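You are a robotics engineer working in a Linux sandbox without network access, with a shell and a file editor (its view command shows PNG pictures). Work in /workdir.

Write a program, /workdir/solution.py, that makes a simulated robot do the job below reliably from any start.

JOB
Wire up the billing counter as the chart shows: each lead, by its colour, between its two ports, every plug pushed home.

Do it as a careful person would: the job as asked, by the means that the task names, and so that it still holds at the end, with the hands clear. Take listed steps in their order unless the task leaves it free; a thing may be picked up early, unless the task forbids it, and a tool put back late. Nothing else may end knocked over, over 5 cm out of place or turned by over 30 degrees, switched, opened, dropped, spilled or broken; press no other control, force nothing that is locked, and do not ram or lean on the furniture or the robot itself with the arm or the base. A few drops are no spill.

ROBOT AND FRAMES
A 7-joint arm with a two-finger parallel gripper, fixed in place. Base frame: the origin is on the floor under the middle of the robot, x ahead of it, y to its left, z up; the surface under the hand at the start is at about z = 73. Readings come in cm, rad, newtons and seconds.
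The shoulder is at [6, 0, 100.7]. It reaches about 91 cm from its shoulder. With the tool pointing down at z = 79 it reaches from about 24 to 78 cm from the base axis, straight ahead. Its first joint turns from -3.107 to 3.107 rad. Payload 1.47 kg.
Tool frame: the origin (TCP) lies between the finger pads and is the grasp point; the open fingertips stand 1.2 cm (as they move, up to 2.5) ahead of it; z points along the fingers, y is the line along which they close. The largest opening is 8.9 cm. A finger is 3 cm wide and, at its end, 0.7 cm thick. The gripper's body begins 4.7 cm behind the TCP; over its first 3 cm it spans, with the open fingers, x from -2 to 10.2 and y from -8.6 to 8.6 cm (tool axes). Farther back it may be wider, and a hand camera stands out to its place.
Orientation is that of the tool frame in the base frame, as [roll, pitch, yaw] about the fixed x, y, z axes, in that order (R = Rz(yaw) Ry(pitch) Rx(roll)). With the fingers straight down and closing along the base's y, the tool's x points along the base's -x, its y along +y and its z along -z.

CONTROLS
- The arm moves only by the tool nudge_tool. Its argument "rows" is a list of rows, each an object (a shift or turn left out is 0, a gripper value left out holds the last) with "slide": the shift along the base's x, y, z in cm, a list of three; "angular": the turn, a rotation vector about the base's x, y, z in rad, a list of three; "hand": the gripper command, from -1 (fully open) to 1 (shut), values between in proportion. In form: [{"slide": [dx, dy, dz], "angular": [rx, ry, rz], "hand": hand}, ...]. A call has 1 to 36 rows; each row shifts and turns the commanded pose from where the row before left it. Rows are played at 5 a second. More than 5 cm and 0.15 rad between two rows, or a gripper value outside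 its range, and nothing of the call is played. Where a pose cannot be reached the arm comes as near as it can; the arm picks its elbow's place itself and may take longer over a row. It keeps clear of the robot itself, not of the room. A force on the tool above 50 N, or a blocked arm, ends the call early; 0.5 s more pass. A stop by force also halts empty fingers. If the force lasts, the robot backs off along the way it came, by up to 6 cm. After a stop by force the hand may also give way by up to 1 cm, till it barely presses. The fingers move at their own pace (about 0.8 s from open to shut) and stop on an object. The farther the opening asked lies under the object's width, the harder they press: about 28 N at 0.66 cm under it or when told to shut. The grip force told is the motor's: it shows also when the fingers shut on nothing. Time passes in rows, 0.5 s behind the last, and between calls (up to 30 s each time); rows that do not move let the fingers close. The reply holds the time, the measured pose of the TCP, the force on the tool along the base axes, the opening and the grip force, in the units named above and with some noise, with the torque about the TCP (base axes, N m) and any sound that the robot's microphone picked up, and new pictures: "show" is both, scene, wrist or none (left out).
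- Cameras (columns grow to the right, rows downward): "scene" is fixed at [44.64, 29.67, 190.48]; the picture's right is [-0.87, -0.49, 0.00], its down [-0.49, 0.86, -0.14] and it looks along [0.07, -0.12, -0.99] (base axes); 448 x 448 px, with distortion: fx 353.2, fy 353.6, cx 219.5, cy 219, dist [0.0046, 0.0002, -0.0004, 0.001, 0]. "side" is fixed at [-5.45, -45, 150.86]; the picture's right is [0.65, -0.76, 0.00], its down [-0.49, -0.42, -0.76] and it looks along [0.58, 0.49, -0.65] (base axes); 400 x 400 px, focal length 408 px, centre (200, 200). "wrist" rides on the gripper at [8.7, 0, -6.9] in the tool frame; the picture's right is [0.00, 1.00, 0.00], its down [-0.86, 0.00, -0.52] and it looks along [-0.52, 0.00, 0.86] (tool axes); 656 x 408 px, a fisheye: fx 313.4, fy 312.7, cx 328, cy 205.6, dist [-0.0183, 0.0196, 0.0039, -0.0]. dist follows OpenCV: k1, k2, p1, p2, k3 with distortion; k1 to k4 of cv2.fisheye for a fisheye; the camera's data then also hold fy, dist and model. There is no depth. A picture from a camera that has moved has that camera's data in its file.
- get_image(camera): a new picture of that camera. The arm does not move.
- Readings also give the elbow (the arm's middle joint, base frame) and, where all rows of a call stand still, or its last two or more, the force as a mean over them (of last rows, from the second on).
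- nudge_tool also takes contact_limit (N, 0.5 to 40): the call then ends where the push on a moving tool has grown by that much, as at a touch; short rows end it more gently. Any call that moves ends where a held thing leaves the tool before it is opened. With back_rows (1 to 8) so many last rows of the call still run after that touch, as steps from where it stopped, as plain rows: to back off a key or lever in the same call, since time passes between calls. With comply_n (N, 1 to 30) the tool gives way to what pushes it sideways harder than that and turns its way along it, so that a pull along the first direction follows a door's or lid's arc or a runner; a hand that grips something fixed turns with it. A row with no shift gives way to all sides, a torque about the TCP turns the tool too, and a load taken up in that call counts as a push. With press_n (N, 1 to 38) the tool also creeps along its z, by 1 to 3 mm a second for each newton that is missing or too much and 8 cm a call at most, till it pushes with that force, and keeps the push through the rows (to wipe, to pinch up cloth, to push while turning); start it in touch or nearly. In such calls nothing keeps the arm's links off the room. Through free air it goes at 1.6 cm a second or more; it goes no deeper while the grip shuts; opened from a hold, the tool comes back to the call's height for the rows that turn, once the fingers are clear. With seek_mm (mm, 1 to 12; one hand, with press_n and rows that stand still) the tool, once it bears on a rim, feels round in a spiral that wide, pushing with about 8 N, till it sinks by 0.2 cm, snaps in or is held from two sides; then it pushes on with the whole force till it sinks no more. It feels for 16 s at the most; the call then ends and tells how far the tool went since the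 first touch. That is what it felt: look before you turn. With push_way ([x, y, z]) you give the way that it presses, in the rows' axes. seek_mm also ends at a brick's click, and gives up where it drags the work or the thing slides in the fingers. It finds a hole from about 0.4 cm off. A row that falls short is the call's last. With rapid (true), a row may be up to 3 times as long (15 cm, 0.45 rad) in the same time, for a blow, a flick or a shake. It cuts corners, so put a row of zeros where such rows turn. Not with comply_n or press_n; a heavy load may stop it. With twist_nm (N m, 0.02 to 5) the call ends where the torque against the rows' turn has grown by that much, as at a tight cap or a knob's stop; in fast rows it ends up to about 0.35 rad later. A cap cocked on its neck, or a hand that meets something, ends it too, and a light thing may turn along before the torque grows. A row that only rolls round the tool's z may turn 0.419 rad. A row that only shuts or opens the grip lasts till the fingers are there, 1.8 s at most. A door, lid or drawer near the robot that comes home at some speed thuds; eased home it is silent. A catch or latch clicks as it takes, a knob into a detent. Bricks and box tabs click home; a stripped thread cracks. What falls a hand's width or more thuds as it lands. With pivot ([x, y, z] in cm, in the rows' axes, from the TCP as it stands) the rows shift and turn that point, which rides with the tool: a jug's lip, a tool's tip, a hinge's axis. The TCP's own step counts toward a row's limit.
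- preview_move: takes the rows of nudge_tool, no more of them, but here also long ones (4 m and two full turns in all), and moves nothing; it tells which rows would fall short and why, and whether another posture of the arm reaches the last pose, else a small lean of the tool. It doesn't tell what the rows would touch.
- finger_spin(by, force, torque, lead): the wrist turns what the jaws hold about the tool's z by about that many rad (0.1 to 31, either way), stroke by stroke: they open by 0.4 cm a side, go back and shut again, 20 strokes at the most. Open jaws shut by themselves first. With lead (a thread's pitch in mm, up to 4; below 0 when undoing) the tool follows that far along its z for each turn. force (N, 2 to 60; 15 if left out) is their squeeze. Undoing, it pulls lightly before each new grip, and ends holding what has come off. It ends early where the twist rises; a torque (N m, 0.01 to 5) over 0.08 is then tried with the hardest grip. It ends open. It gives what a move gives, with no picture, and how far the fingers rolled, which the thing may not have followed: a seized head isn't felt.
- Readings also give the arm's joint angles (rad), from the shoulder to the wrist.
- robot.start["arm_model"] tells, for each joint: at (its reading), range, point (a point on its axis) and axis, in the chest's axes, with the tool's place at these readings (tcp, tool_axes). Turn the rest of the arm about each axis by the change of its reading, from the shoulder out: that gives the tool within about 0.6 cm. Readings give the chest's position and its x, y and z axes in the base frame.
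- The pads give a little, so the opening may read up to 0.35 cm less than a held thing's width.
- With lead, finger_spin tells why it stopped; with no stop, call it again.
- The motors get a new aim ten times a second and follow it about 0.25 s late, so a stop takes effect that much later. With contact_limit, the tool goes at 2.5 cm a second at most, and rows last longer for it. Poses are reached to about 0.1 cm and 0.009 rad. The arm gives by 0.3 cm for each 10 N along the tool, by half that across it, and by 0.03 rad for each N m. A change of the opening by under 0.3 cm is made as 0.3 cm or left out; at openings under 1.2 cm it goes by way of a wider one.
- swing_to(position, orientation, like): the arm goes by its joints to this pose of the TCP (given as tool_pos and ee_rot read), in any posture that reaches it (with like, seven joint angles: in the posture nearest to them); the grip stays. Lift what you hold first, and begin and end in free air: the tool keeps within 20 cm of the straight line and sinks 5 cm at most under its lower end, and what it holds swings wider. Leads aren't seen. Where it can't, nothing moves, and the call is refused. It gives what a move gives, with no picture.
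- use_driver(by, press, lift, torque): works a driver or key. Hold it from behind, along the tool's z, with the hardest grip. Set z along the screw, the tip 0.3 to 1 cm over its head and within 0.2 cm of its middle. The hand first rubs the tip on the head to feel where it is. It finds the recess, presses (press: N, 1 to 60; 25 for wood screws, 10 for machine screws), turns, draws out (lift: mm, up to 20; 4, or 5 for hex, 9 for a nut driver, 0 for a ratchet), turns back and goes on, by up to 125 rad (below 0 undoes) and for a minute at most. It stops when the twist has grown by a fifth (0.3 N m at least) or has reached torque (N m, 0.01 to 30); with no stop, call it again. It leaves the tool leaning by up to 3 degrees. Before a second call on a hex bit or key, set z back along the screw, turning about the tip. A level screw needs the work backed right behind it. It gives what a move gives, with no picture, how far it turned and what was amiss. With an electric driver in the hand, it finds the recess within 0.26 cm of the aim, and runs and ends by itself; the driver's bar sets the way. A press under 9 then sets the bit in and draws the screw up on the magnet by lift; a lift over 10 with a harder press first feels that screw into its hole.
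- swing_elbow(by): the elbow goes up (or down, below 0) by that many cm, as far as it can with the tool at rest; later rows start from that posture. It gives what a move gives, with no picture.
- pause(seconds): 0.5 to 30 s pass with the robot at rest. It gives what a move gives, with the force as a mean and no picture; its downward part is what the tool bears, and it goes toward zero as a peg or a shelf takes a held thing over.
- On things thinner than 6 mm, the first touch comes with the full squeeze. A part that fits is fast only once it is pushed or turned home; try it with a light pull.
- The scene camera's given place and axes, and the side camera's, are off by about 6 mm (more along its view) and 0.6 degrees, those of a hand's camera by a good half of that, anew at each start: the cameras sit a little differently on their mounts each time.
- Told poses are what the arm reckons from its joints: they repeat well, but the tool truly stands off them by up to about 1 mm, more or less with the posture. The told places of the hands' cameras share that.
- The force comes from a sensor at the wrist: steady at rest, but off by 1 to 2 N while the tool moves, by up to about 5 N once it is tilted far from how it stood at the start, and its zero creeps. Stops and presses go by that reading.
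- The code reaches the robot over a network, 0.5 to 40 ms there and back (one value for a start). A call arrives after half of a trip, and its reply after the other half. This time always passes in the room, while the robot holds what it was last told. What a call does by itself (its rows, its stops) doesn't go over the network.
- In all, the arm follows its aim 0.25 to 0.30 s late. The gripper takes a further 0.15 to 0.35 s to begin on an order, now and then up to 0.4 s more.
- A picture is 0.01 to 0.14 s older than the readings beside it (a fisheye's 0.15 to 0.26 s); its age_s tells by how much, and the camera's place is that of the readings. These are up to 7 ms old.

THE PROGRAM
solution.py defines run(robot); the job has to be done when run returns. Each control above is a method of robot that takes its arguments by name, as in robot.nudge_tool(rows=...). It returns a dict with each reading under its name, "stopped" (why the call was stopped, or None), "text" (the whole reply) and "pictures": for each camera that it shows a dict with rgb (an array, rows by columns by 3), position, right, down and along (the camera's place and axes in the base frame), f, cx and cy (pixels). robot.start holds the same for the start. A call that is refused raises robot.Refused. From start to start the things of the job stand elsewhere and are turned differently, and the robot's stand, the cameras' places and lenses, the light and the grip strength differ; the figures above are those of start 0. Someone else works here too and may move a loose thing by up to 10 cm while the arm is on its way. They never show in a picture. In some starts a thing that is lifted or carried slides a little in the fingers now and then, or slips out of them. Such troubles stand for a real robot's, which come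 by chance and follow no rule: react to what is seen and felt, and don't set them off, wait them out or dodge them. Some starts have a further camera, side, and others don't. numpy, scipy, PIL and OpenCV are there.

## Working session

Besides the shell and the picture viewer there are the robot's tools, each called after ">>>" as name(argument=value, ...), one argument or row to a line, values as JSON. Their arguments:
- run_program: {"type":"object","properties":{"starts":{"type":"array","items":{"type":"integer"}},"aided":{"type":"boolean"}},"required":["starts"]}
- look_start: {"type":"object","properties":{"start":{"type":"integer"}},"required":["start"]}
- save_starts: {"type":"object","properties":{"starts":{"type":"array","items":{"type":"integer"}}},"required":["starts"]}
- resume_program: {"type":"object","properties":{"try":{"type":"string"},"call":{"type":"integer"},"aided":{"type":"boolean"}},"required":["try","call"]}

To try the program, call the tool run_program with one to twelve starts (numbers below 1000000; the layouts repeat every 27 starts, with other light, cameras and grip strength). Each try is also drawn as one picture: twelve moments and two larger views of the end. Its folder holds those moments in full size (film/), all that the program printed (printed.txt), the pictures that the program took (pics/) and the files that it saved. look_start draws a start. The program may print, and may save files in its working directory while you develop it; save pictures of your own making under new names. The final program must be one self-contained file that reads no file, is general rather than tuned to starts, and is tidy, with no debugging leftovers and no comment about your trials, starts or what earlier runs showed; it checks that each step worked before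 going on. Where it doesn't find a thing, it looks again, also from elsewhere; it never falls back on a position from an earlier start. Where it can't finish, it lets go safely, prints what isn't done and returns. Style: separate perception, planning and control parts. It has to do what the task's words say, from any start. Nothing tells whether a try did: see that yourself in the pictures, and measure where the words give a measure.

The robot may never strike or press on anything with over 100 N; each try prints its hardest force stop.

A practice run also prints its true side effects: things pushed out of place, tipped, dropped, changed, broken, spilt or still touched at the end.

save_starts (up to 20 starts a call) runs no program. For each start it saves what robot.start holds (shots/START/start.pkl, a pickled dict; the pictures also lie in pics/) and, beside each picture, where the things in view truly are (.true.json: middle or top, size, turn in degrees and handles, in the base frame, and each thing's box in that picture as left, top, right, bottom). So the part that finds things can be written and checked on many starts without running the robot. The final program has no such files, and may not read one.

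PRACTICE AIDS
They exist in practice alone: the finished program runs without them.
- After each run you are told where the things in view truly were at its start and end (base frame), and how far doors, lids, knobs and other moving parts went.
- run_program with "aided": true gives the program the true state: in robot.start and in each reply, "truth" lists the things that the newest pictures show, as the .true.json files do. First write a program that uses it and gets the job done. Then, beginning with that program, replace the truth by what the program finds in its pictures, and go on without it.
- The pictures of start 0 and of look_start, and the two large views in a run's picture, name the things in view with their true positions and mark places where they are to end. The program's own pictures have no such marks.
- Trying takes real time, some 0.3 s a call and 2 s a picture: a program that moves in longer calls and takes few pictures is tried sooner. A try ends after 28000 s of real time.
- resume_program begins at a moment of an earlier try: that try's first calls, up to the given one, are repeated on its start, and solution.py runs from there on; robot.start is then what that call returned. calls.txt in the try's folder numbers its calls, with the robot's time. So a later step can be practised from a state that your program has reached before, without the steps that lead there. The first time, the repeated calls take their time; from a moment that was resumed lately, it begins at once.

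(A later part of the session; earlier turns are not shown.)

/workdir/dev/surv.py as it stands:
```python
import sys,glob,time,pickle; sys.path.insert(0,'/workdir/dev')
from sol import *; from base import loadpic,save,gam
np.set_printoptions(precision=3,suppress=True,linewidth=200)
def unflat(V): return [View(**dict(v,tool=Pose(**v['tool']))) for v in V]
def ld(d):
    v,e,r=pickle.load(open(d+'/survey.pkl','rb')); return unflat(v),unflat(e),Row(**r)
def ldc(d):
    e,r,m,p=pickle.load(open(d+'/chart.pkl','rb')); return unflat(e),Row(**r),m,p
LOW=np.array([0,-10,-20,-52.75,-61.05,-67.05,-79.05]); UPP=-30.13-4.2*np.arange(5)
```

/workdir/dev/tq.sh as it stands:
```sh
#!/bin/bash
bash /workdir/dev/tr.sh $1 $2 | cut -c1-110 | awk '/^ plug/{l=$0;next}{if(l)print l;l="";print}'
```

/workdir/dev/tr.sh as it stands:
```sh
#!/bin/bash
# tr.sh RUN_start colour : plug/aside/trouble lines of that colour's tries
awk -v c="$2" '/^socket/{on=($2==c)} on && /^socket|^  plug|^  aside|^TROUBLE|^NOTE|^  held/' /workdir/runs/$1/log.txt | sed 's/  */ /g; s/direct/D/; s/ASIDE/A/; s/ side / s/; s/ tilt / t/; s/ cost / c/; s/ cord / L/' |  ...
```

```bash
cd /workdir; cp -r src dev/src_035; python3 dev/sm.py 035 | sed 's/ S1[0-9]\/12//; s/\.[0-9]*+/+/g' | cut -c1-330; bash dev/tq.sh 035_start42 BLUE;  bash dev/tq.sh 035_start42 blue
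```

```text
39 RE~ gr+ gr+ re+ re+ or+ or+ BL~ pu+ pu+ BL~ ye+ ye+ bl+ bl+ ch [-0.07 0.03 f0.87]
40 gr+ gr+ re+ re+ or^+ or~ or+ BL~ pu+ pu~ pu~ pu~ BL~ ye+ ye+ bl+ bl~ bl+ pu~ pu~ pu~ pu~ pu..%!(between the fingers) pu---+ ch [-0.05 0.06 f0.83]
41 gr+ gr+ RE~ or+ or+ re+ re~{pull [1. 3. 1.]}!(caught on something) re~ re+ BL~ pu+ pu+ ye+ ye+ bl+ bl+ ch [-0.06 0.05 f0.88]
42 gr+ gr+ re!(to the plug) re^+ re+ or+ or+ BL~ pu+ pu+ BL~ ye%+ ye%19+ bl+ bl!(had been seen) bl~ bl{hooked [-0.  1. -1.]}{hooked [ 0.  2. -2.]}~!(down on something) bl~!(plug as planned) bl~{pull [ 3. -1. -2.]}!(caught on something) bl{hooked [ 1. -0. -0.]}<pop>~ bl+ ch--- bl---+ ch [-0.18 0.09 f0.85]
43 S16/13 BL~ pu+ pu+ RE~ gr~ gr+ gr+ re+ re+ or+ or+ BL~ ye+ ye+ bl+ bl+ ch [-0.04 0.03 f0.88]
44 YE~ RE~ gr~ gr+ gr+ re+ re+ or+ or+ bl+ bl+ pu+ pu+ ye+ ye~ ye+ ch [-0.06 0.03 f0.86]
45 BL~ pu+ pu+ bl+ bl+ ye+ ye~ ye+ RE~ gr+ gr+ RE~ or+ or+ re^+ re~ re+ ch [-0.03 0.09 f0.88]
46 bl+ bl~ bl+ pu~ pu~<thud>!(of the fingers) pu~ ye+ ye.s26+ RE~ gr~ gr~ gr~ GR~ GR~ or+ or+ re+ re^.%s27+ pu~ pu~ pu+ pu~ pu+ gr+ gr~ gr.s19+ ch [-0.39 0.14 f0.88]
47 bl+ bl+ pu+ pu!(of the fingers) pu<thud>{hooked [ 0. -0. -0.]}+ ye+ ye~ ye+ RE~ gr+ gr+ or+ or+ re+ re~ re+ ch [-0.05 0.03 f0.85]
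48 pu+ pu+ RE~ gr+ gr+ or+ or+ re+ re~ re~ re~ BL~ ye+ ye+ bl^+ bl+ re~ re~ re~ re+ ch [-0.19 0.05 f0.88]
49 gr+ gr+ re+ re+ or+ or+ BL~ pu+ pu~ pu~ pu+ ye+ ye+ bl+ bl+ ch [-0.04 0.07 f0.88]
50 S15/11S31/12 pu+ pu+ bl+ bl+ ye+ ye~ ye+ re+ re+ gr<thud>!(of the fingers) gr~ gr~ GR~ or+ or+ gr+ gr+ ch [-0.08 0.05 f0.86]
socket BLUE for purple 548.0
 plug [-7.71 18.44] -0.19 0.92 L36 -> 9 A c5.8 at -0.6 w2.2 o3.8 s1 t0.25 k 40
 aside to [-7. 12.39] -0.43 c2.9 turn 0.12
socket BLUE for yellow 738.3
 plug [-6.16 25.42] -0.12 0.92 L36 -> 39 A c5.8 at -0.6 w2.2 o3.8 s1 t0.25 k 55
 aside to [-7. 22.39] -0.26 c3.8 turn 0.12
socket blue 2 try 1 946.8
 plug [-6.94 11.96] 0.37 0.92 L36 -> 9 D c4.6 at -0.4 w2.2 o3.1 s1 t0.43 k 73
 held [-0.07 0.05] drop 0.07 pitch 0.01 fit 0.85 port [-0.02 -0.03] 0.75 k 74
socket blue 1 try 1 1005.2
 plug [-4.71 18.07] 0.98 0.91 L36 -> 39 A c16.2 at -6.4 w0.4 o1.6 s-1 t0.20 k 77
TROUBLE the blue Lwas not where it had been seen
socket blue 1 try 2 1034.9
 plug [-4.52 18.04] 0.98 0.91 L36 -> 39 A c16.6 at -8.3 w0.4 o1.6 s-1 t0.00 k 79
 aside to [-9. 13.39] 0.8 c45.6 turn -0.02
socket blue 1 try 3 1089.3
NOTE hooked [-0. 1. -1.]
NOTE hooked [ 0. 2. -2.]
 plug [-3.61 8.88] 0.32 0.84 L36 -> 39 A c37.7 at -3.9 w0.4 o1.6 s-1 t0.20 k 84
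 aside to [-7. 11.39] -0.64 c21.1 turn 0.0
TROUBLE the fingers came down on something
socket blue 1 try 4 1197.4
 plug [-3.16 8.78] 0.23 0.75 L36 -> 39 A c36.5 at -7.2 w0.4 o1.6 s1 t0.00 k 88
 aside to [-7. 12.39] -0.75 c28.5 turn -0.75
TROUBLE the fingers did not close on the plug as planned
socket blue 1 try 5 1273.5
 plug [-3.66 9.16] 0.27 0.82 L36 -> 39 A c27.2 at -2.0 w2.2 o3.8 s-1 t0.50 k 90
 aside to [-8. 23.39] 0.65 c16.4 turn 0.03
NOTE pull [ 3. -1. -2.]
TROUBLE the lead caught on something
socket blue 1 try 6 1341.0
NOTE hooked [ 1. -0. -0.]
 plug [-4.42 6.41] -0.08 0.57 L36 -> 39 A c16.6 at -7.3 w0.4 o1.6 s1 t0.00 k 92
 aside to [-7. 12.39] -1.16 c20.0 turn -0.62
socket blue 1 try 7 1394.1
 plug [-5.04 12.13] -0.48 0.88 L36 -> 39 D c1.4 at -0.6 w2.2 o3.8 s1 t0.25 k 95
 held [-0.09 0.04] drop 0.06 pitch 0.01 fit 0.80 port [0. 0.01] 0.87 k 96
socket blue 1 try 1 1556.1
 plug [-9. 10.43] -1.02 0.81 L36 -> 9 D c1.4 at -0.6 w2.2 o3.8 s1 t0.25 k 116
 held [-0.07 -0.1 ] drop 0.18 pitch 0.11 fit 0.76 port [-0. 0.] 0.82 k 117
```

```bash
cd /workdir; grep -B5 -A2 "pop" runs/035_start42/log.txt | cut -c1-190 | sed "s/{'contact_limit': //; s/ q\[[^]]*\]//"; cd dev; python3 kv.py 3 0.62 035_start42:70,76,79,80,81,84,90,92,94
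```

```text
   play 2 5.0} t1339.6 p[34.91 46.3  77.5 ] F[0.4 0.3 0.3] g1.32 stopped in row 2: the force on the tool changed by as much as 
   play 1 {} t1341.0 p[34.85 46.22 77.49] F[0.4 0.  0.2] g2.48  
socket blue 1 try 6 1341.0
   play 3 5.0} t1344.8 p[34.97 46.27 84.62] F[ 0.8 -0.1  0. ] g2.48 stopped in row 3: the force on the tool changed by as much 
NOTE hooked [ 1. -0. -0.]
   play 1 5.0} t1347.1 p[34.76 46.24 88.99] F[ 0.5  0.1 -0.2] g2.52  ['heard: pop']
   play 5 5.0} t1353.8 p[25.64 37.   96.98] F[ 0.3  0.1 -0.2] g8.83  
   swing t1361.2 p[27.16 35.56 96.99] F[ 0.5 -0.1  0. ] g8.83  
```

View /workdir/tmp/s.png

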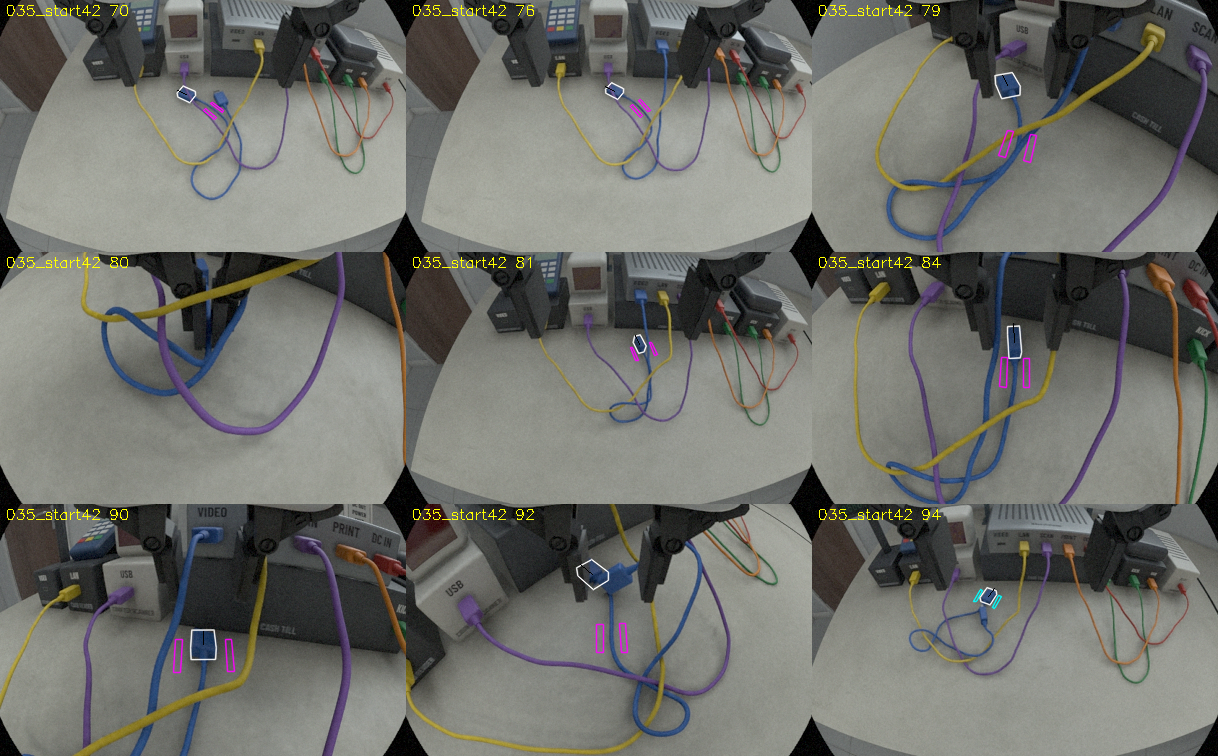

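```bash
cd /workdir; ls; wc -l src/*; cat dev/build.sh; diff -r src dev/src_035 && echo same
```

```text
dev
pics
runs
shots
solution.py
src
start0
tmp
   234 src/1_geometry.py
   570 src/2_perception.py
   619 src/3_planning.py
   156 src/4_control.py
   537 src/5_job.py
  2116 total
#!/bin/bash
# build.sh [final | tails...]
cd /workdir; cat src/[1-9]*.py dev/dbg.py > dev/sol.py
if [ "$1" = final ]; then cat src/[1-9]*.py | grep -v '# DBG$' > solution.py; python3 dev/chk.py solution.py; exit; fi
cp dev/sol.py solution.py
for f in "$@"; do cat $f >> solution.py; done
python3 dev/chk.py solution.py
same
```

```bash
cd /workdir; cat src/5_job.py
```

```text
# =============================================================================
# The job
# =============================================================================

PUSHES = (20.0, 26.0, 32.0, 38.0)
ARM_GIVE = 0.21
CATCH_OUT = 0.72
CORD_PULL = 5.0
MAX_TRIES = 12
MAX_CLEARINGS = 3
MAX_ROUNDS = 4


class Job:
    """Surveys the counter, then takes each plug to its port and checks it."""

    def __init__(self, robot):
        self.robot, self.arm = robot, Arm(robot)
        self.row = self.planner = None
        self.leads = []
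        self.trail = []  # the poses by which the thing in the fingers was brought from the counter

    # --- getting about ---------------------------------------------------------

    def lateral_of(self, point):
        return self.row.to_row(point)[1]

    def give_way(self):
        """Follow a cord that pulls at the hand until it is slack."""
        for _ in range(4):
            pull = self.arm.pull * [1, 1, 0]
            goal = self.arm.pose.shifted(2.0 * ahead(heading_of(pull)))
            if np.linalg.norm(pull) < 1.2 or self.planner.clearance(goal, self.arm.gap) < 1.5:
                return
            self.arm.go(goal, step=1.0, limit=CORD_PULL)

    def travel(self, *poses, gap=None):
        """Take the empty hand through poses, giving way to any cord that holds it."""
        for pose in poses:
            for _ in range(8):
                if self.arm.go(pose, gap=gap, limit=CORD_PULL):
                    break
                dbg("NOTE hooked", self.arm.pull.round())  # DBG
                self.give_way()
                if self.row.to_row(self.arm.pose.position)[2] > TRAVEL_HEIGHT - 2:
                    gap = FULL_GAP
            else:
                raise Trouble("a cord holds the hand")

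    def lift_clear(self):
        """Lift the empty hand out of the cords."""
        lift = self.row.table_z + TRAVEL_HEIGHT - self.arm.pose.position[2]
        if lift > 1.0:
            goal = self.planner.within_reach(self.arm.pose.shifted(UP * lift))
            try:
                self.travel(goal)
            except Trouble:
                self.travel(self.arm.model.for_side(goal.shifted(-3 * ahead(self.row.heading)), self.arm.side))

    def rise(self):
        """Leave the counter and the devices for the nearest hub; the fingers open wide, so that cords slide off."""
        self.lift_clear()
        here = self.arm.pose
        hub = hub_pose(self.row, self.arm.model.shoulder, self.lateral_of(here.position))
        upright = Pose(hub.position, tool_axes(heading_of(here.axes[:, 1]) - math.pi / 2, 0.0))
        if np.linalg.norm(hub.position - here.position) > 0.5:
            self.travel(self.arm.model.for_side(upright, self.arm.side), gap=FULL_GAP)

    def to_hub(self, lateral, side):
        self.rise()
        self.arm.swing(hub_pose(self.row, self.arm.model.shoulder, lateral), side)

    # --- the survey --------------------------------------------------------------

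    def locate_row(self):
        """Find the row of devices, if need be by turning to look elsewhere."""
        views = [self.arm.view(), View.of(self.robot.start["pictures"]["scene"])]
        shoulder = self.arm.model.shoulder
        for bearing in (0.4, -0.4, 1.0, -1.0, None):
            found = find_row(views, shoulder)
            if found:
                return found[0]
            if bearing is not None:
                self.arm.swing(Pose(shoulder + 32 * ahead(bearing) + 10 * UP, tool_axes(bearing, 0.0)), self.arm.side)
                views.append(self.arm.look())
        raise Trouble("the row of devices was not found")

    def walk_along(self, side, first, beyond):
        """Close views of the fronts, from near the arm's middle to past the last label on one side."""
        centre = self.lateral_of(self.arm.model.shoulder)
        self.to_hub(centre + 18 * side, side)
        views, outermost = [], first + 14
        for number in range(12):
            distance = first + 7 * number
            poses = (survey_pose(self.row, centre + side * distance, each, side) for each in (number, 3))
            pose = next(filter(self.arm.model.reaches, poses), None)
            if pose is None or distance > outermost + beyond:
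                break
            if self.arm.swivelled:
                self.to_hub(centre + side * max(distance, 18), side)
            views.append(self.arm.look(pose, gap=FULL_GAP))
            labels = [side * (self.lateral_of(anchor) - centre) for _, anchor in find_labels(views[-1], self.row)]
            outermost = max([outermost] + labels)
        return views

    def look_at_chart(self, middle):
        for offset in (0, 8, -8, 16, -16):
            pose = chart_pose(self.row, middle + offset)
            self.to_hub(middle + offset, self.arm.side)
            chart = read_chart(self.arm.look(self.arm.model.for_side(pose, self.arm.side)), self.row)
            if chart:
                return chart
        raise Trouble("the chart could not be read")

    def survey_once(self, views, first, beyond):
        """Add the views of a walk to either side, and match the ports that all views show with the chart."""
        self.arm.mount = np.zeros(6)
        for side in (self.arm.side, -self.arm.side):
            views += self.walk_along(side, first, beyond)
        self.row, ports, self.arm.mount = survey_ports(views, self.row)
        laterals = [self.lateral_of(port.centre) for port in ports]
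        self.leads = match_chart(self.row, ports, self.look_at_chart((min(laterals) + max(laterals)) / 2))
        dbg("survey", round(self.row.heading, 3), round(self.row.distance, 2), self.arm.mount, len(views), len(ports), [s.kind.name[:3] for s in self.leads])  # DBG

    def survey(self):
        """Find the ports and give each its colour from the chart."""
        self.row, views = self.locate_row(), []
        self.planner = Planner(self.arm.model, self.row, [])
        for first, beyond in ((3.5, 16.0), (7.0, 23.0), (5.0, 23.0)):
            self.attempt(self.survey_once, views, first, beyond)
            if self.leads:
                self.planner = Planner(self.arm.model, self.row, self.leads)
                return
        raise Trouble("the ports that were found do not match the chart")

    # --- finding and taking a plug -------------------------------------------------

    def loose_plugs(self, colours, lead):
        return find_plugs(colours, self.row, lead.colour, lead.kind, self.planner.seated_plugs())[:len(lead.empty)]

    def overview(self, lateral):
        """Look down on the counter and note where the loose plugs lie."""
        self.to_hub(lateral, 1 if lateral > self.lateral_of(self.arm.model.shoulder) else -1)
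        colours = Colours(self.arm.look(gap=FULL_GAP))
        found = {lead: self.loose_plugs(colours, lead) for lead in self.leads if lead.empty}
        for lead, plugs in found.items():
            lead.remember(plugs)
        return colours, found

    def search(self, lead):
        """Find a lead's loose plugs, and return the view from above that shows them."""
        start = np.mean([self.lateral_of(plug.pose.position) for plug in lead.loose]
                        or [socket.lateral for socket in lead.sockets]) + 3.0 * (lead.tries % 3 - 1)
        best = [], None
        for number, offset in enumerate((0, 7, -12, 18, -24, 30, -36)):
            colours, found = self.overview(start + offset)
            best = max(best, (found[lead], colours), key=lambda option: len(option[0]))
            if len(best[0]) == len(lead.empty) or (best[0] and number >= 2):
                lead.loose = best[0]
                return best[1]
        raise Trouble(f"no loose {lead.colour} plug was found")

    def plan_grasp(self, move, views):
        plug = move.plug
        cord = max((trace_cord(colours, plug, self.row.table_z) for colours in reversed(views)), key=len)
        clutter = find_clutter(views, plug, cord, self.row.table_z)
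        grasp = self.planner.choose_grasp(move, cord, clutter)
        dbg("  plug", self.row.to_row(plug.pose.position)[:2], round(wrap(plug.heading - self.row.heading), 2), round(plug.fit, 2), "cord", len(cord), "->", round(move.socket.lateral), grasp and f"{'direct' if grasp.direct else 'ASIDE'} cost {grasp.cost:.1f} at {plug.pose.local(grasp.spot.position)[0]:.1f} w{grasp.width} o{grasp.opening:.1f} side {grasp.side} tilt {math.acos(-grasp.tool.axes[2, 2]):.2f}" + (f" DETOUR{plug.pose.local(grasp.entry.spot.position)[0]:.1f}" if grasp.detour else ""), "k", keep("plug", views[-1].view, plug, grasp, clutter))  # DBG
        return grasp

    def choose_move(self, moves, overview):
        """The best of some moves, with its grasp."""
        options = [(grasp.cost + pairing_cost(move, self.row), move, grasp) for move in moves
                   if (grasp := self.plan_grasp(move, [overview]))]
        if not options:
            raise Trouble("no plug of the lead can be reached")
        return min(options, key=lambda option: option[0])[1:]

    def hover(self, grasp):
        """Go over the place of a grasp, and look."""
        goal = grasp.tool.shifted(UP * HOVER)
        if grasp.side != self.arm.side:
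            self.to_hub(self.lateral_of(goal.position), grasp.side)
        shift, rotation = self.arm.pose.gap_to(goal)
        if np.linalg.norm(shift) > 4.0 or np.linalg.norm(rotation) > 0.5:
            self.lift_clear()
            self.travel(*self.planner.way_over(self.arm.pose, goal, grasp.side), gap=max(grasp.opening, 3.5))
        return Colours(self.arm.look(goal, limit=CORD_PULL))

    def refit(self, plug, grasp, colours):
        """A plug as a close view shows it; its fit is zero if too little of it shows to grip its body."""
        seen = fit_lying(colours, plug, self.row.table_z, trust=0.25)
        if seen.fit > (0.55 if np.linalg.norm(seen.pose.position - plug.pose.position) < 1.5 else 0.72):
            return seen
        if not grasp.on_cord and Window(colours, plug).shown(plug) < 0.15:
            raise Trouble(f"the {plug.colour} plug was not where it had been seen")
        return replace(plug, fit=0.0)

    def approach(self, move, grasp, overview):
        """Go over a plug, and correct its pose and the grasp by what close views show."""
        views = [overview, self.hover(grasp)]
        for _ in range(3):
            move = replace(move, plug=self.refit(move.plug, grasp, views[-1]))
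            planned, grasp = grasp, self.plan_grasp(move, views)
            if grasp is None:
                raise Trouble(f"the {move.plug.colour} plug can't be reached")
            shift, rotation = planned.tool.gap_to(grasp.tool)
            if grasp.side == self.arm.side and np.linalg.norm(shift) < 2.5 and np.linalg.norm(rotation) < 0.4:
                break
            views.append(self.hover(grasp))
        if not grasp.on_cord:
            return move, grasp
        offset = cord_offset(views[-1], move.plug.colour, grasp.spot)
        if offset is None:
            raise Trouble(f"the {move.plug.colour} cord was not where it had been seen")
        return move, grasp.shifted(offset)

    def prepare(self, moves, overview):
        """Choose a move and get the hand over its plug; the grasp is noted as tried, even if that fails."""
        move, grasp = self.choose_move(moves, overview)
        try:
            move, grasp = self.approach(move, grasp, overview)
        finally:
            move.lead.grasps.append(grasp)
        return move, grasp

    def grip(self, grasp):
        """Lower the fingers round a plug or its cord and shut them."""
        self.trail = []
        entry = grasp.entry_tool.shifted(UP * max(0.0, fingertip_depth(grasp.entry.opening) - fingertip_depth(grasp.width)))
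        if grasp.detour:
            self.arm.go(Pose(np.array([*entry.position[:2], self.arm.pose.position[2]]), entry.axes),
                        gap=grasp.entry.opening, limit=CORD_PULL)
        self.arm.go(entry.shifted(UP * 3.0), gap=grasp.entry.opening, limit=10)
        self.arm.go(entry, step=0.6, limit=6)
        short = self.arm.pose.position[2] - entry.position[2]
        if short > 0.45:
            raise Trouble("the fingers came down on something")
        touching = self.arm.reply["stopped"] or self.arm.pull[2] > 1.8
        tool = grasp.tool.shifted(UP * (short + 0.1 if touching else 0.0))
        if grasp.detour:
            self.arm.set_gap(grasp.opening)
            if not self.arm.go(tool.shifted(UP * 0.05), step=0.5, limit=CORD_PULL):
                raise Trouble("the fingers could not slide to the plug")
            keep("slid", self.arm.look())  # DBG
        self.arm.settle(tool)
        self.arm.set_gap(0.0)
        if self.arm.reply["stopped"] or not 0.3 * grasp.width < self.arm.gap < grasp.width + 1.0:
            self.arm.set_gap(grasp.opening)
            raise Trouble("the fingers did not close on the plug as planned")

    def carry(self, tools):
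        """Take what the fingers hold through some poses of the tool, without tearing at a cord."""
        width = self.arm.gap
        for tool in [*map(self.planner.within_reach, tools[:-1]), *tools[-1:]]:
            for _ in range(12):
                arrived = self.arm.go(tool, step=2.0, limit=CORD_PULL + 1)
                if self.arm.gap < width - 0.25:
                    raise Trouble("the plug slipped out of the fingers")
                if arrived or np.linalg.norm(self.arm.pull) > 3.0:
                    break
            if not arrived:
                dbg("NOTE pull", self.arm.pull.round())  # DBG
                raise Trouble("the lead caught on something")
            self.trail.append(tool)

    def lay_aside(self, move, grasp, overview):
        """Take a plug that can't stay or be used as it lies to a better place."""
        tool = self.planner.free_spot(move, grasp, find_obstacles(overview, self.row, move.plug))
        self.grip(grasp)
        self.carry(self.planner.shifting_way(grasp, tool))
        keep("aside", self.arm.look())  # DBG
        if grasp.roll:
            self.tip_over(grasp, tool)
        else:
            self.put_down(grasp, tool)

    def put_down(self, grasp, tool):
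        self.arm.go(tool.shifted(UP * 0.2), step=0.8, limit=5)
        self.arm.set_gap(grasp.opening)
        self.arm.go(self.arm.pose.shifted(UP * 2.0), limit=CORD_PULL)
        self.arm.set_gap(grasp.opening + 1.8)

    def tip_over(self, grasp, tool):
        """Roll the held plug past its edge just over the counter, let it settle on its next face and draw back."""
        tipped = self.planner.tipped(grasp, tool)
        self.carry([tipped.shifted(UP * 3.0)])
        self.arm.go(tipped, step=0.8, limit=5)
        keep("rolled", self.arm.look())  # DBG
        self.arm.set_gap(grasp.opening)
        self.arm.go(self.arm.pose.shifted(-2.5 * tipped.axes[:, 2]), step=0.8, limit=CORD_PULL)
        self.travel(tool.shifted(UP * HOVER))
        dbg("NOTE tipped", grasp.roll, keep("after", self.arm.look(), Plug("red", KINDS[0], tool.then(grasp.tool.inverse()).then(grasp.spot))))  # DBG

    def draw_taut(self, lead, grasp):
        """Lift the held plug until its cord is just taut, which takes the kinks out, and put it back."""
        *way, top = self.planner.hanging_way(lead, grasp)
        self.carry(way)
        slack = self.arm.force
        for _ in range(4):
            if self.arm.go(top, step=1.0, limit=1.5) or np.linalg.norm(self.arm.force - slack) > 1.0:
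                break
        dbg("NOTE taut", self.row.to_row(self.arm.pose.position), self.arm.pull)  # DBG
        self.carry([*way[::-1], grasp.tool.shifted(UP * 3.0)])
        self.put_down(grasp, grasp.tool)

    def turn_over(self, move, grasp, overview):
        """Get a plug that the fingers found on its side to lie flat.  If tipping it over fails, a kink holds it."""
        lead, width = move.lead, self.arm.gap
        dbg("NOTE rolled", width)  # DBG
        if width > grasp.width and sum(old.direct for old in lead.grasps) < 2:
            raise Trouble("the fingers closed on more than the plug")
        lead.grasps.remove(grasp)
        lead.rolled.append(move.plug)
        if lead.anchors and len(lead.rolled) % 2 == 0:
            self.draw_taut(lead, grasp)
        else:
            self.arm.set_gap(grasp.opening)
            self.lay_aside(move, tipping_grasp(grasp, width, len(lead.rolled)), overview)

    def make_room(self, lead):
        """Take a plug of another lead from where the loop of this one is going to lie."""
        other, plug = plugs_in_the_way(lead, self.leads)[0]
        lateral = self.lateral_of(plug.pose.position)
        overview, found = self.overview(lateral)
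        moves = [Move(other, plug, socket, yields_to=lead)
                 for plug, socket in itertools.product(found[other], other.empty) if lead.would_cover(plug)]
        if moves:
            self.lay_aside(*self.prepare(moves, overview), overview)
            self.overview(lateral)

    # --- plugging in -------------------------------------------------------------------

    def line_up(self, socket):
        """Look at the held plug and its port.  Corrects how the plug is held, and returns the port's offset."""
        nose, held = socket.home.kind.nose, socket.held
        view = self.arm.look(socket.plug_pose(nose + STANDOFF).then(held.inverse()), limit=10)
        plug = fit_held(Colours(view), replace(socket.home, pose=self.arm.pose.then(held)))
        change = self.arm.pose.then(held).inverse().then(plug.pose)
        drop, pitch = change.place([BODY_LENGTH / 2 + nose, 0, 0])[2], math.asin(change.axes[2, 0])
        anchor, fit = locate_patch(view, self.row, socket.port.anchor, socket.port.patch, 0.5)
        dbg("  held", change.position[1:], f"drop {drop:.2f} pitch {pitch:.2f} fit {plug.fit:.2f} port", ((anchor - socket.port.anchor) @ self.row.axes)[1:], round(fit, 2), "k", keep("held", view, plug))  # DBG
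        if plug.fit < 0.4 or abs(drop) > 1.1 or abs(pitch) > 0.4:
            raise Trouble("the plug sits badly between the fingers")
        if abs(drop) < 0.25 and abs(pitch) < 0.15:
            change = Pose(change.position * [0, 1, 0], np.eye(3))
        socket.held = held.then(change)
        return anchor - socket.port.anchor if fit > 0.5 else np.zeros(3)

    def offset_from_home(self, socket):
        """How far the held plug stands out of its port while it is pressed, and how far off the port's axis."""
        local = socket.home.pose.local(self.arm.pose.place(socket.held.position))
        dbg("  out", -local, self.arm.force, "seek" if "sank" in str(self.arm.reply["stopped"]) else "", "SNAP" * self.arm.snapped)  # DBG
        return ARM_GIVE - local[0], math.hypot(*local[1:])

    def push_in(self, socket, seek, doubtful):
        """From just before the port, find its mouth and push harder and harder.  True if the plug snaps home.

        In the mouth, a light push brings a plug up to its catch, which leaves it out by CATCH_OUT.
        """
        forward, nose = ahead(self.row.heading), socket.home.kind.nose
        press = partial(self.arm.press, forward, axes=socket.home.pose.then(socket.held.inverse()).axes,
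                        tip=socket.held.place([BODY_LENGTH / 2 + nose, 0, 0]))
        home, out = press(10.0), self.offset_from_home(socket)[0]
        if out > nose + 0.3 and not doubtful:
            socket.held = socket.held.shifted((out - nose) * socket.held.axes[:, 0])
        elif not home:
            sank = (doubtful or out > CATCH_OUT + 0.35) and self.arm.seek(forward, seek)
            home = self.arm.snapped
            for force in PUSHES:
                out, astray = self.offset_from_home(socket)
                if home or astray > 0.55 or (out > CATCH_OUT + 0.45 and not sank):
                    break
                home = press(force)
        self.offset_from_home(socket)  # DBG
        press(1.0)
        return home

    def draw_out(self, socket):
        self.arm.go(self.arm.pose.shifted(-(socket.home.kind.nose + 0.8) * ahead(self.row.heading)), step=0.4)

    def insert(self, socket):
        """Bring the held plug's nose into its port and push it home."""
        for number, seek in enumerate((4, 4, 7)):
            offset = self.line_up(socket)
            hold = self.planner.pushing_hold(socket, socket.held)
            if hold is None:
                break
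            socket.held = hold
            entry = socket.plug_pose(socket.home.kind.nose + 0.3).shifted(offset).then(socket.held.inverse())
            if self.arm.go(entry, step=0.5, limit=8):
                self.arm.settle(entry)
            if self.push_in(socket, seek, doubtful=number > 0):
                return
            self.draw_out(socket)
        raise Trouble(f"a {socket.home.colour} plug did not go into its port")

    def inspect(self, socket):
        """Look at a port from above: how far out its plug seems to stand, or None if none is in it."""
        self.lift_clear()
        for offset in (0.0, 4.0, -4.0):
            tool = self.planner.within_reach(inspection_pose(self.row, socket.lateral + offset))
            self.travel(self.arm.model.for_side(tool, self.arm.side), gap=FULL_GAP)
            out, fit = fit_seated(Colours(self.arm.look()), socket.home)
            dbg("  seated", round(out, 2), round(fit, 2), socket.home.colour, round(socket.seen_out, 2), "k", keep("seated", self.arm.view(), socket.home))  # DBG
            if fit > 0.55 and out < socket.home.kind.nose + 0.2:
                return out
        return None

    def revisit(self, socket):
        side = 1 if socket.lateral > self.lateral_of(self.arm.model.shoulder) else -1
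        if side != self.arm.side or abs(socket.lateral - self.lateral_of(self.arm.pose.position)) > 25:
            self.to_hub(socket.lateral, side)
        return self.inspect(socket)

    def plug_in(self, socket):
        """Push the held plug home, let go of it, and see that it stays."""
        self.insert(socket)
        self.arm.set_gap(socket.home.kind.width + 1.0)
        self.arm.go(self.arm.pose.shifted(-2.5 * self.arm.pose.axes[:, 2]), step=1.0, limit=CORD_PULL)
        out = self.inspect(socket)
        if out is None:
            raise Trouble(f"a {socket.home.colour} plug did not stay in its port")
        socket.seated, socket.seen_out = True, out

    def connect(self, lead):
        """One try: take a loose plug and either plug it in or lay it ready for the next try."""
        for socket in lead.empty:
            if socket.held and (out := self.revisit(socket)) is not None:
                self.plug_in_again(socket, out)
                return
            socket.held = None
        overview = self.search(lead)
        move, grasp = self.prepare([Move(lead, *pair) for pair in itertools.product(lead.loose, lead.empty)], overview)
        if not grasp.direct:
            self.lay_aside(move, grasp, overview)
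            return
        self.grip(grasp)
        if abs(self.arm.gap - grasp.width) > 0.14:
            self.turn_over(move, grasp, overview)
            return
        start = move.plug.flat.pose
        held = centred(self.arm.pose.inverse().then(start))
        self.carry([pose.then(held.inverse()) for pose in self.planner.carrying_way(start, move.socket)])
        move.socket.held = held
        self.plug_in(move.socket)
        lead.note_home(move.plug)

    def plug_in_again(self, socket, out):
        """Take hold of a plug that is only part of the way in its port, and plug it in anew."""
        dbg("NOTE again")  # DBG
        tool, width = socket.plug_pose(out).then(socket.held.inverse()), socket.home.kind.width
        grasp = Grasp(tool, tool, width + 1.0, width, False, 0.0, self.planner.strain([tool])[1])
        self.hover(grasp)
        self.grip(grasp)
        socket.seated = False
        self.draw_out(socket)
        self.plug_in(socket)

    def check(self, socket):
        """See whether a plug is still home, and mend it if it stands out."""
        out = self.revisit(socket)
        if out is None:
            socket.seated = False
        elif out > max(socket.seen_out, 0.0) + 0.3:
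            self.plug_in_again(socket, out - socket.seen_out)
        else:
            socket.checked = True

    # --- the whole job -------------------------------------------------------------------

    def lower(self):
        """Put down what the fingers hold, clear of the devices."""
        into, left, height = self.row.to_row(self.arm.pose.position)
        if height > 4.5:
            self.arm.go(Pose(self.row.to_base([min(into, -9.0), left, height]), self.arm.pose.axes), limit=CORD_PULL)
            self.arm.go(self.arm.pose.shifted(-UP * (height - 3.1)), step=1.0, limit=CORD_PULL)

    def let_go(self):
        """Take whatever the fingers hold back to where it lay, or else down to the counter, and open them."""
        for step in (self.give_way, partial(self.carry, self.trail[::-1]), self.lower):
            try:
                if self.arm.holding:
                    step()
            except Trouble as trouble:
                dbg("NOTE letgo", trouble)  # DBG
                print(f"While putting a plug down, {trouble}.")
        if self.arm.reply["grasp_force"] > 5:
            self.arm.set_gap(self.arm.gap + 1.2)

    def attempt(self, step, *arguments):
        """Do a step; if it goes wrong, say so and let go."""
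        try:
            step(*arguments)
        except Trouble as trouble:
            dbg("TROUBLE", trouble)  # DBG
            print(f"Setback: {trouble}.")
            self.let_go()

    def wire(self):
        """Plug in all leads, and go over the plugs until one round finds them all home."""
        sockets = sorted(self.planner.sockets, key=lambda socket: -socket.lateral)
        for lateral in np.linspace(sockets[0].lateral, sockets[-1].lateral, 5)[1:-1][::self.arm.side]:
            self.attempt(self.overview, lateral)
        for _ in range(MAX_ROUNDS):
            while (lead := next_lead(self.leads)) and lead.tries < MAX_TRIES:
                keep_state(self)  # DBG
                if lead.clearings < MAX_CLEARINGS and plugs_in_the_way(lead, self.leads):
                    lead.clearings += 1
                    dbg("socket", plugs_in_the_way(lead, self.leads)[0][0].colour.upper(), "for", lead.colour, self.arm.reply["time_s"])  # DBG
                    self.attempt(self.make_room, lead)
                else:
                    lead.tries += 1
                    dbg("socket", lead.colour, len(lead.empty), "try", lead.tries, self.arm.reply["time_s"])  # DBG
                    self.attempt(self.connect, lead)
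            dbg("socket check")  # DBG
            for socket in sockets[::self.arm.side]:
                socket.checked = False
                if socket.seated:
                    self.attempt(self.check, socket)
            if all(socket.checked or lead.tries >= MAX_TRIES for lead in self.leads for socket in lead.sockets):
                return


def run(robot):
    job = Job(robot)
    try:
        job.survey()
    except Trouble as trouble:
        print(f"No lead is plugged in: {trouble}.")
        return
    job.wire()
    job.attempt(job.rise)
    missing = [f"{len(lead.empty)} {lead.colour}" for lead in job.leads if lead.empty]
    print("Plugs that are not home: " + ", ".join(missing) if missing else "All plugs are home.")
```

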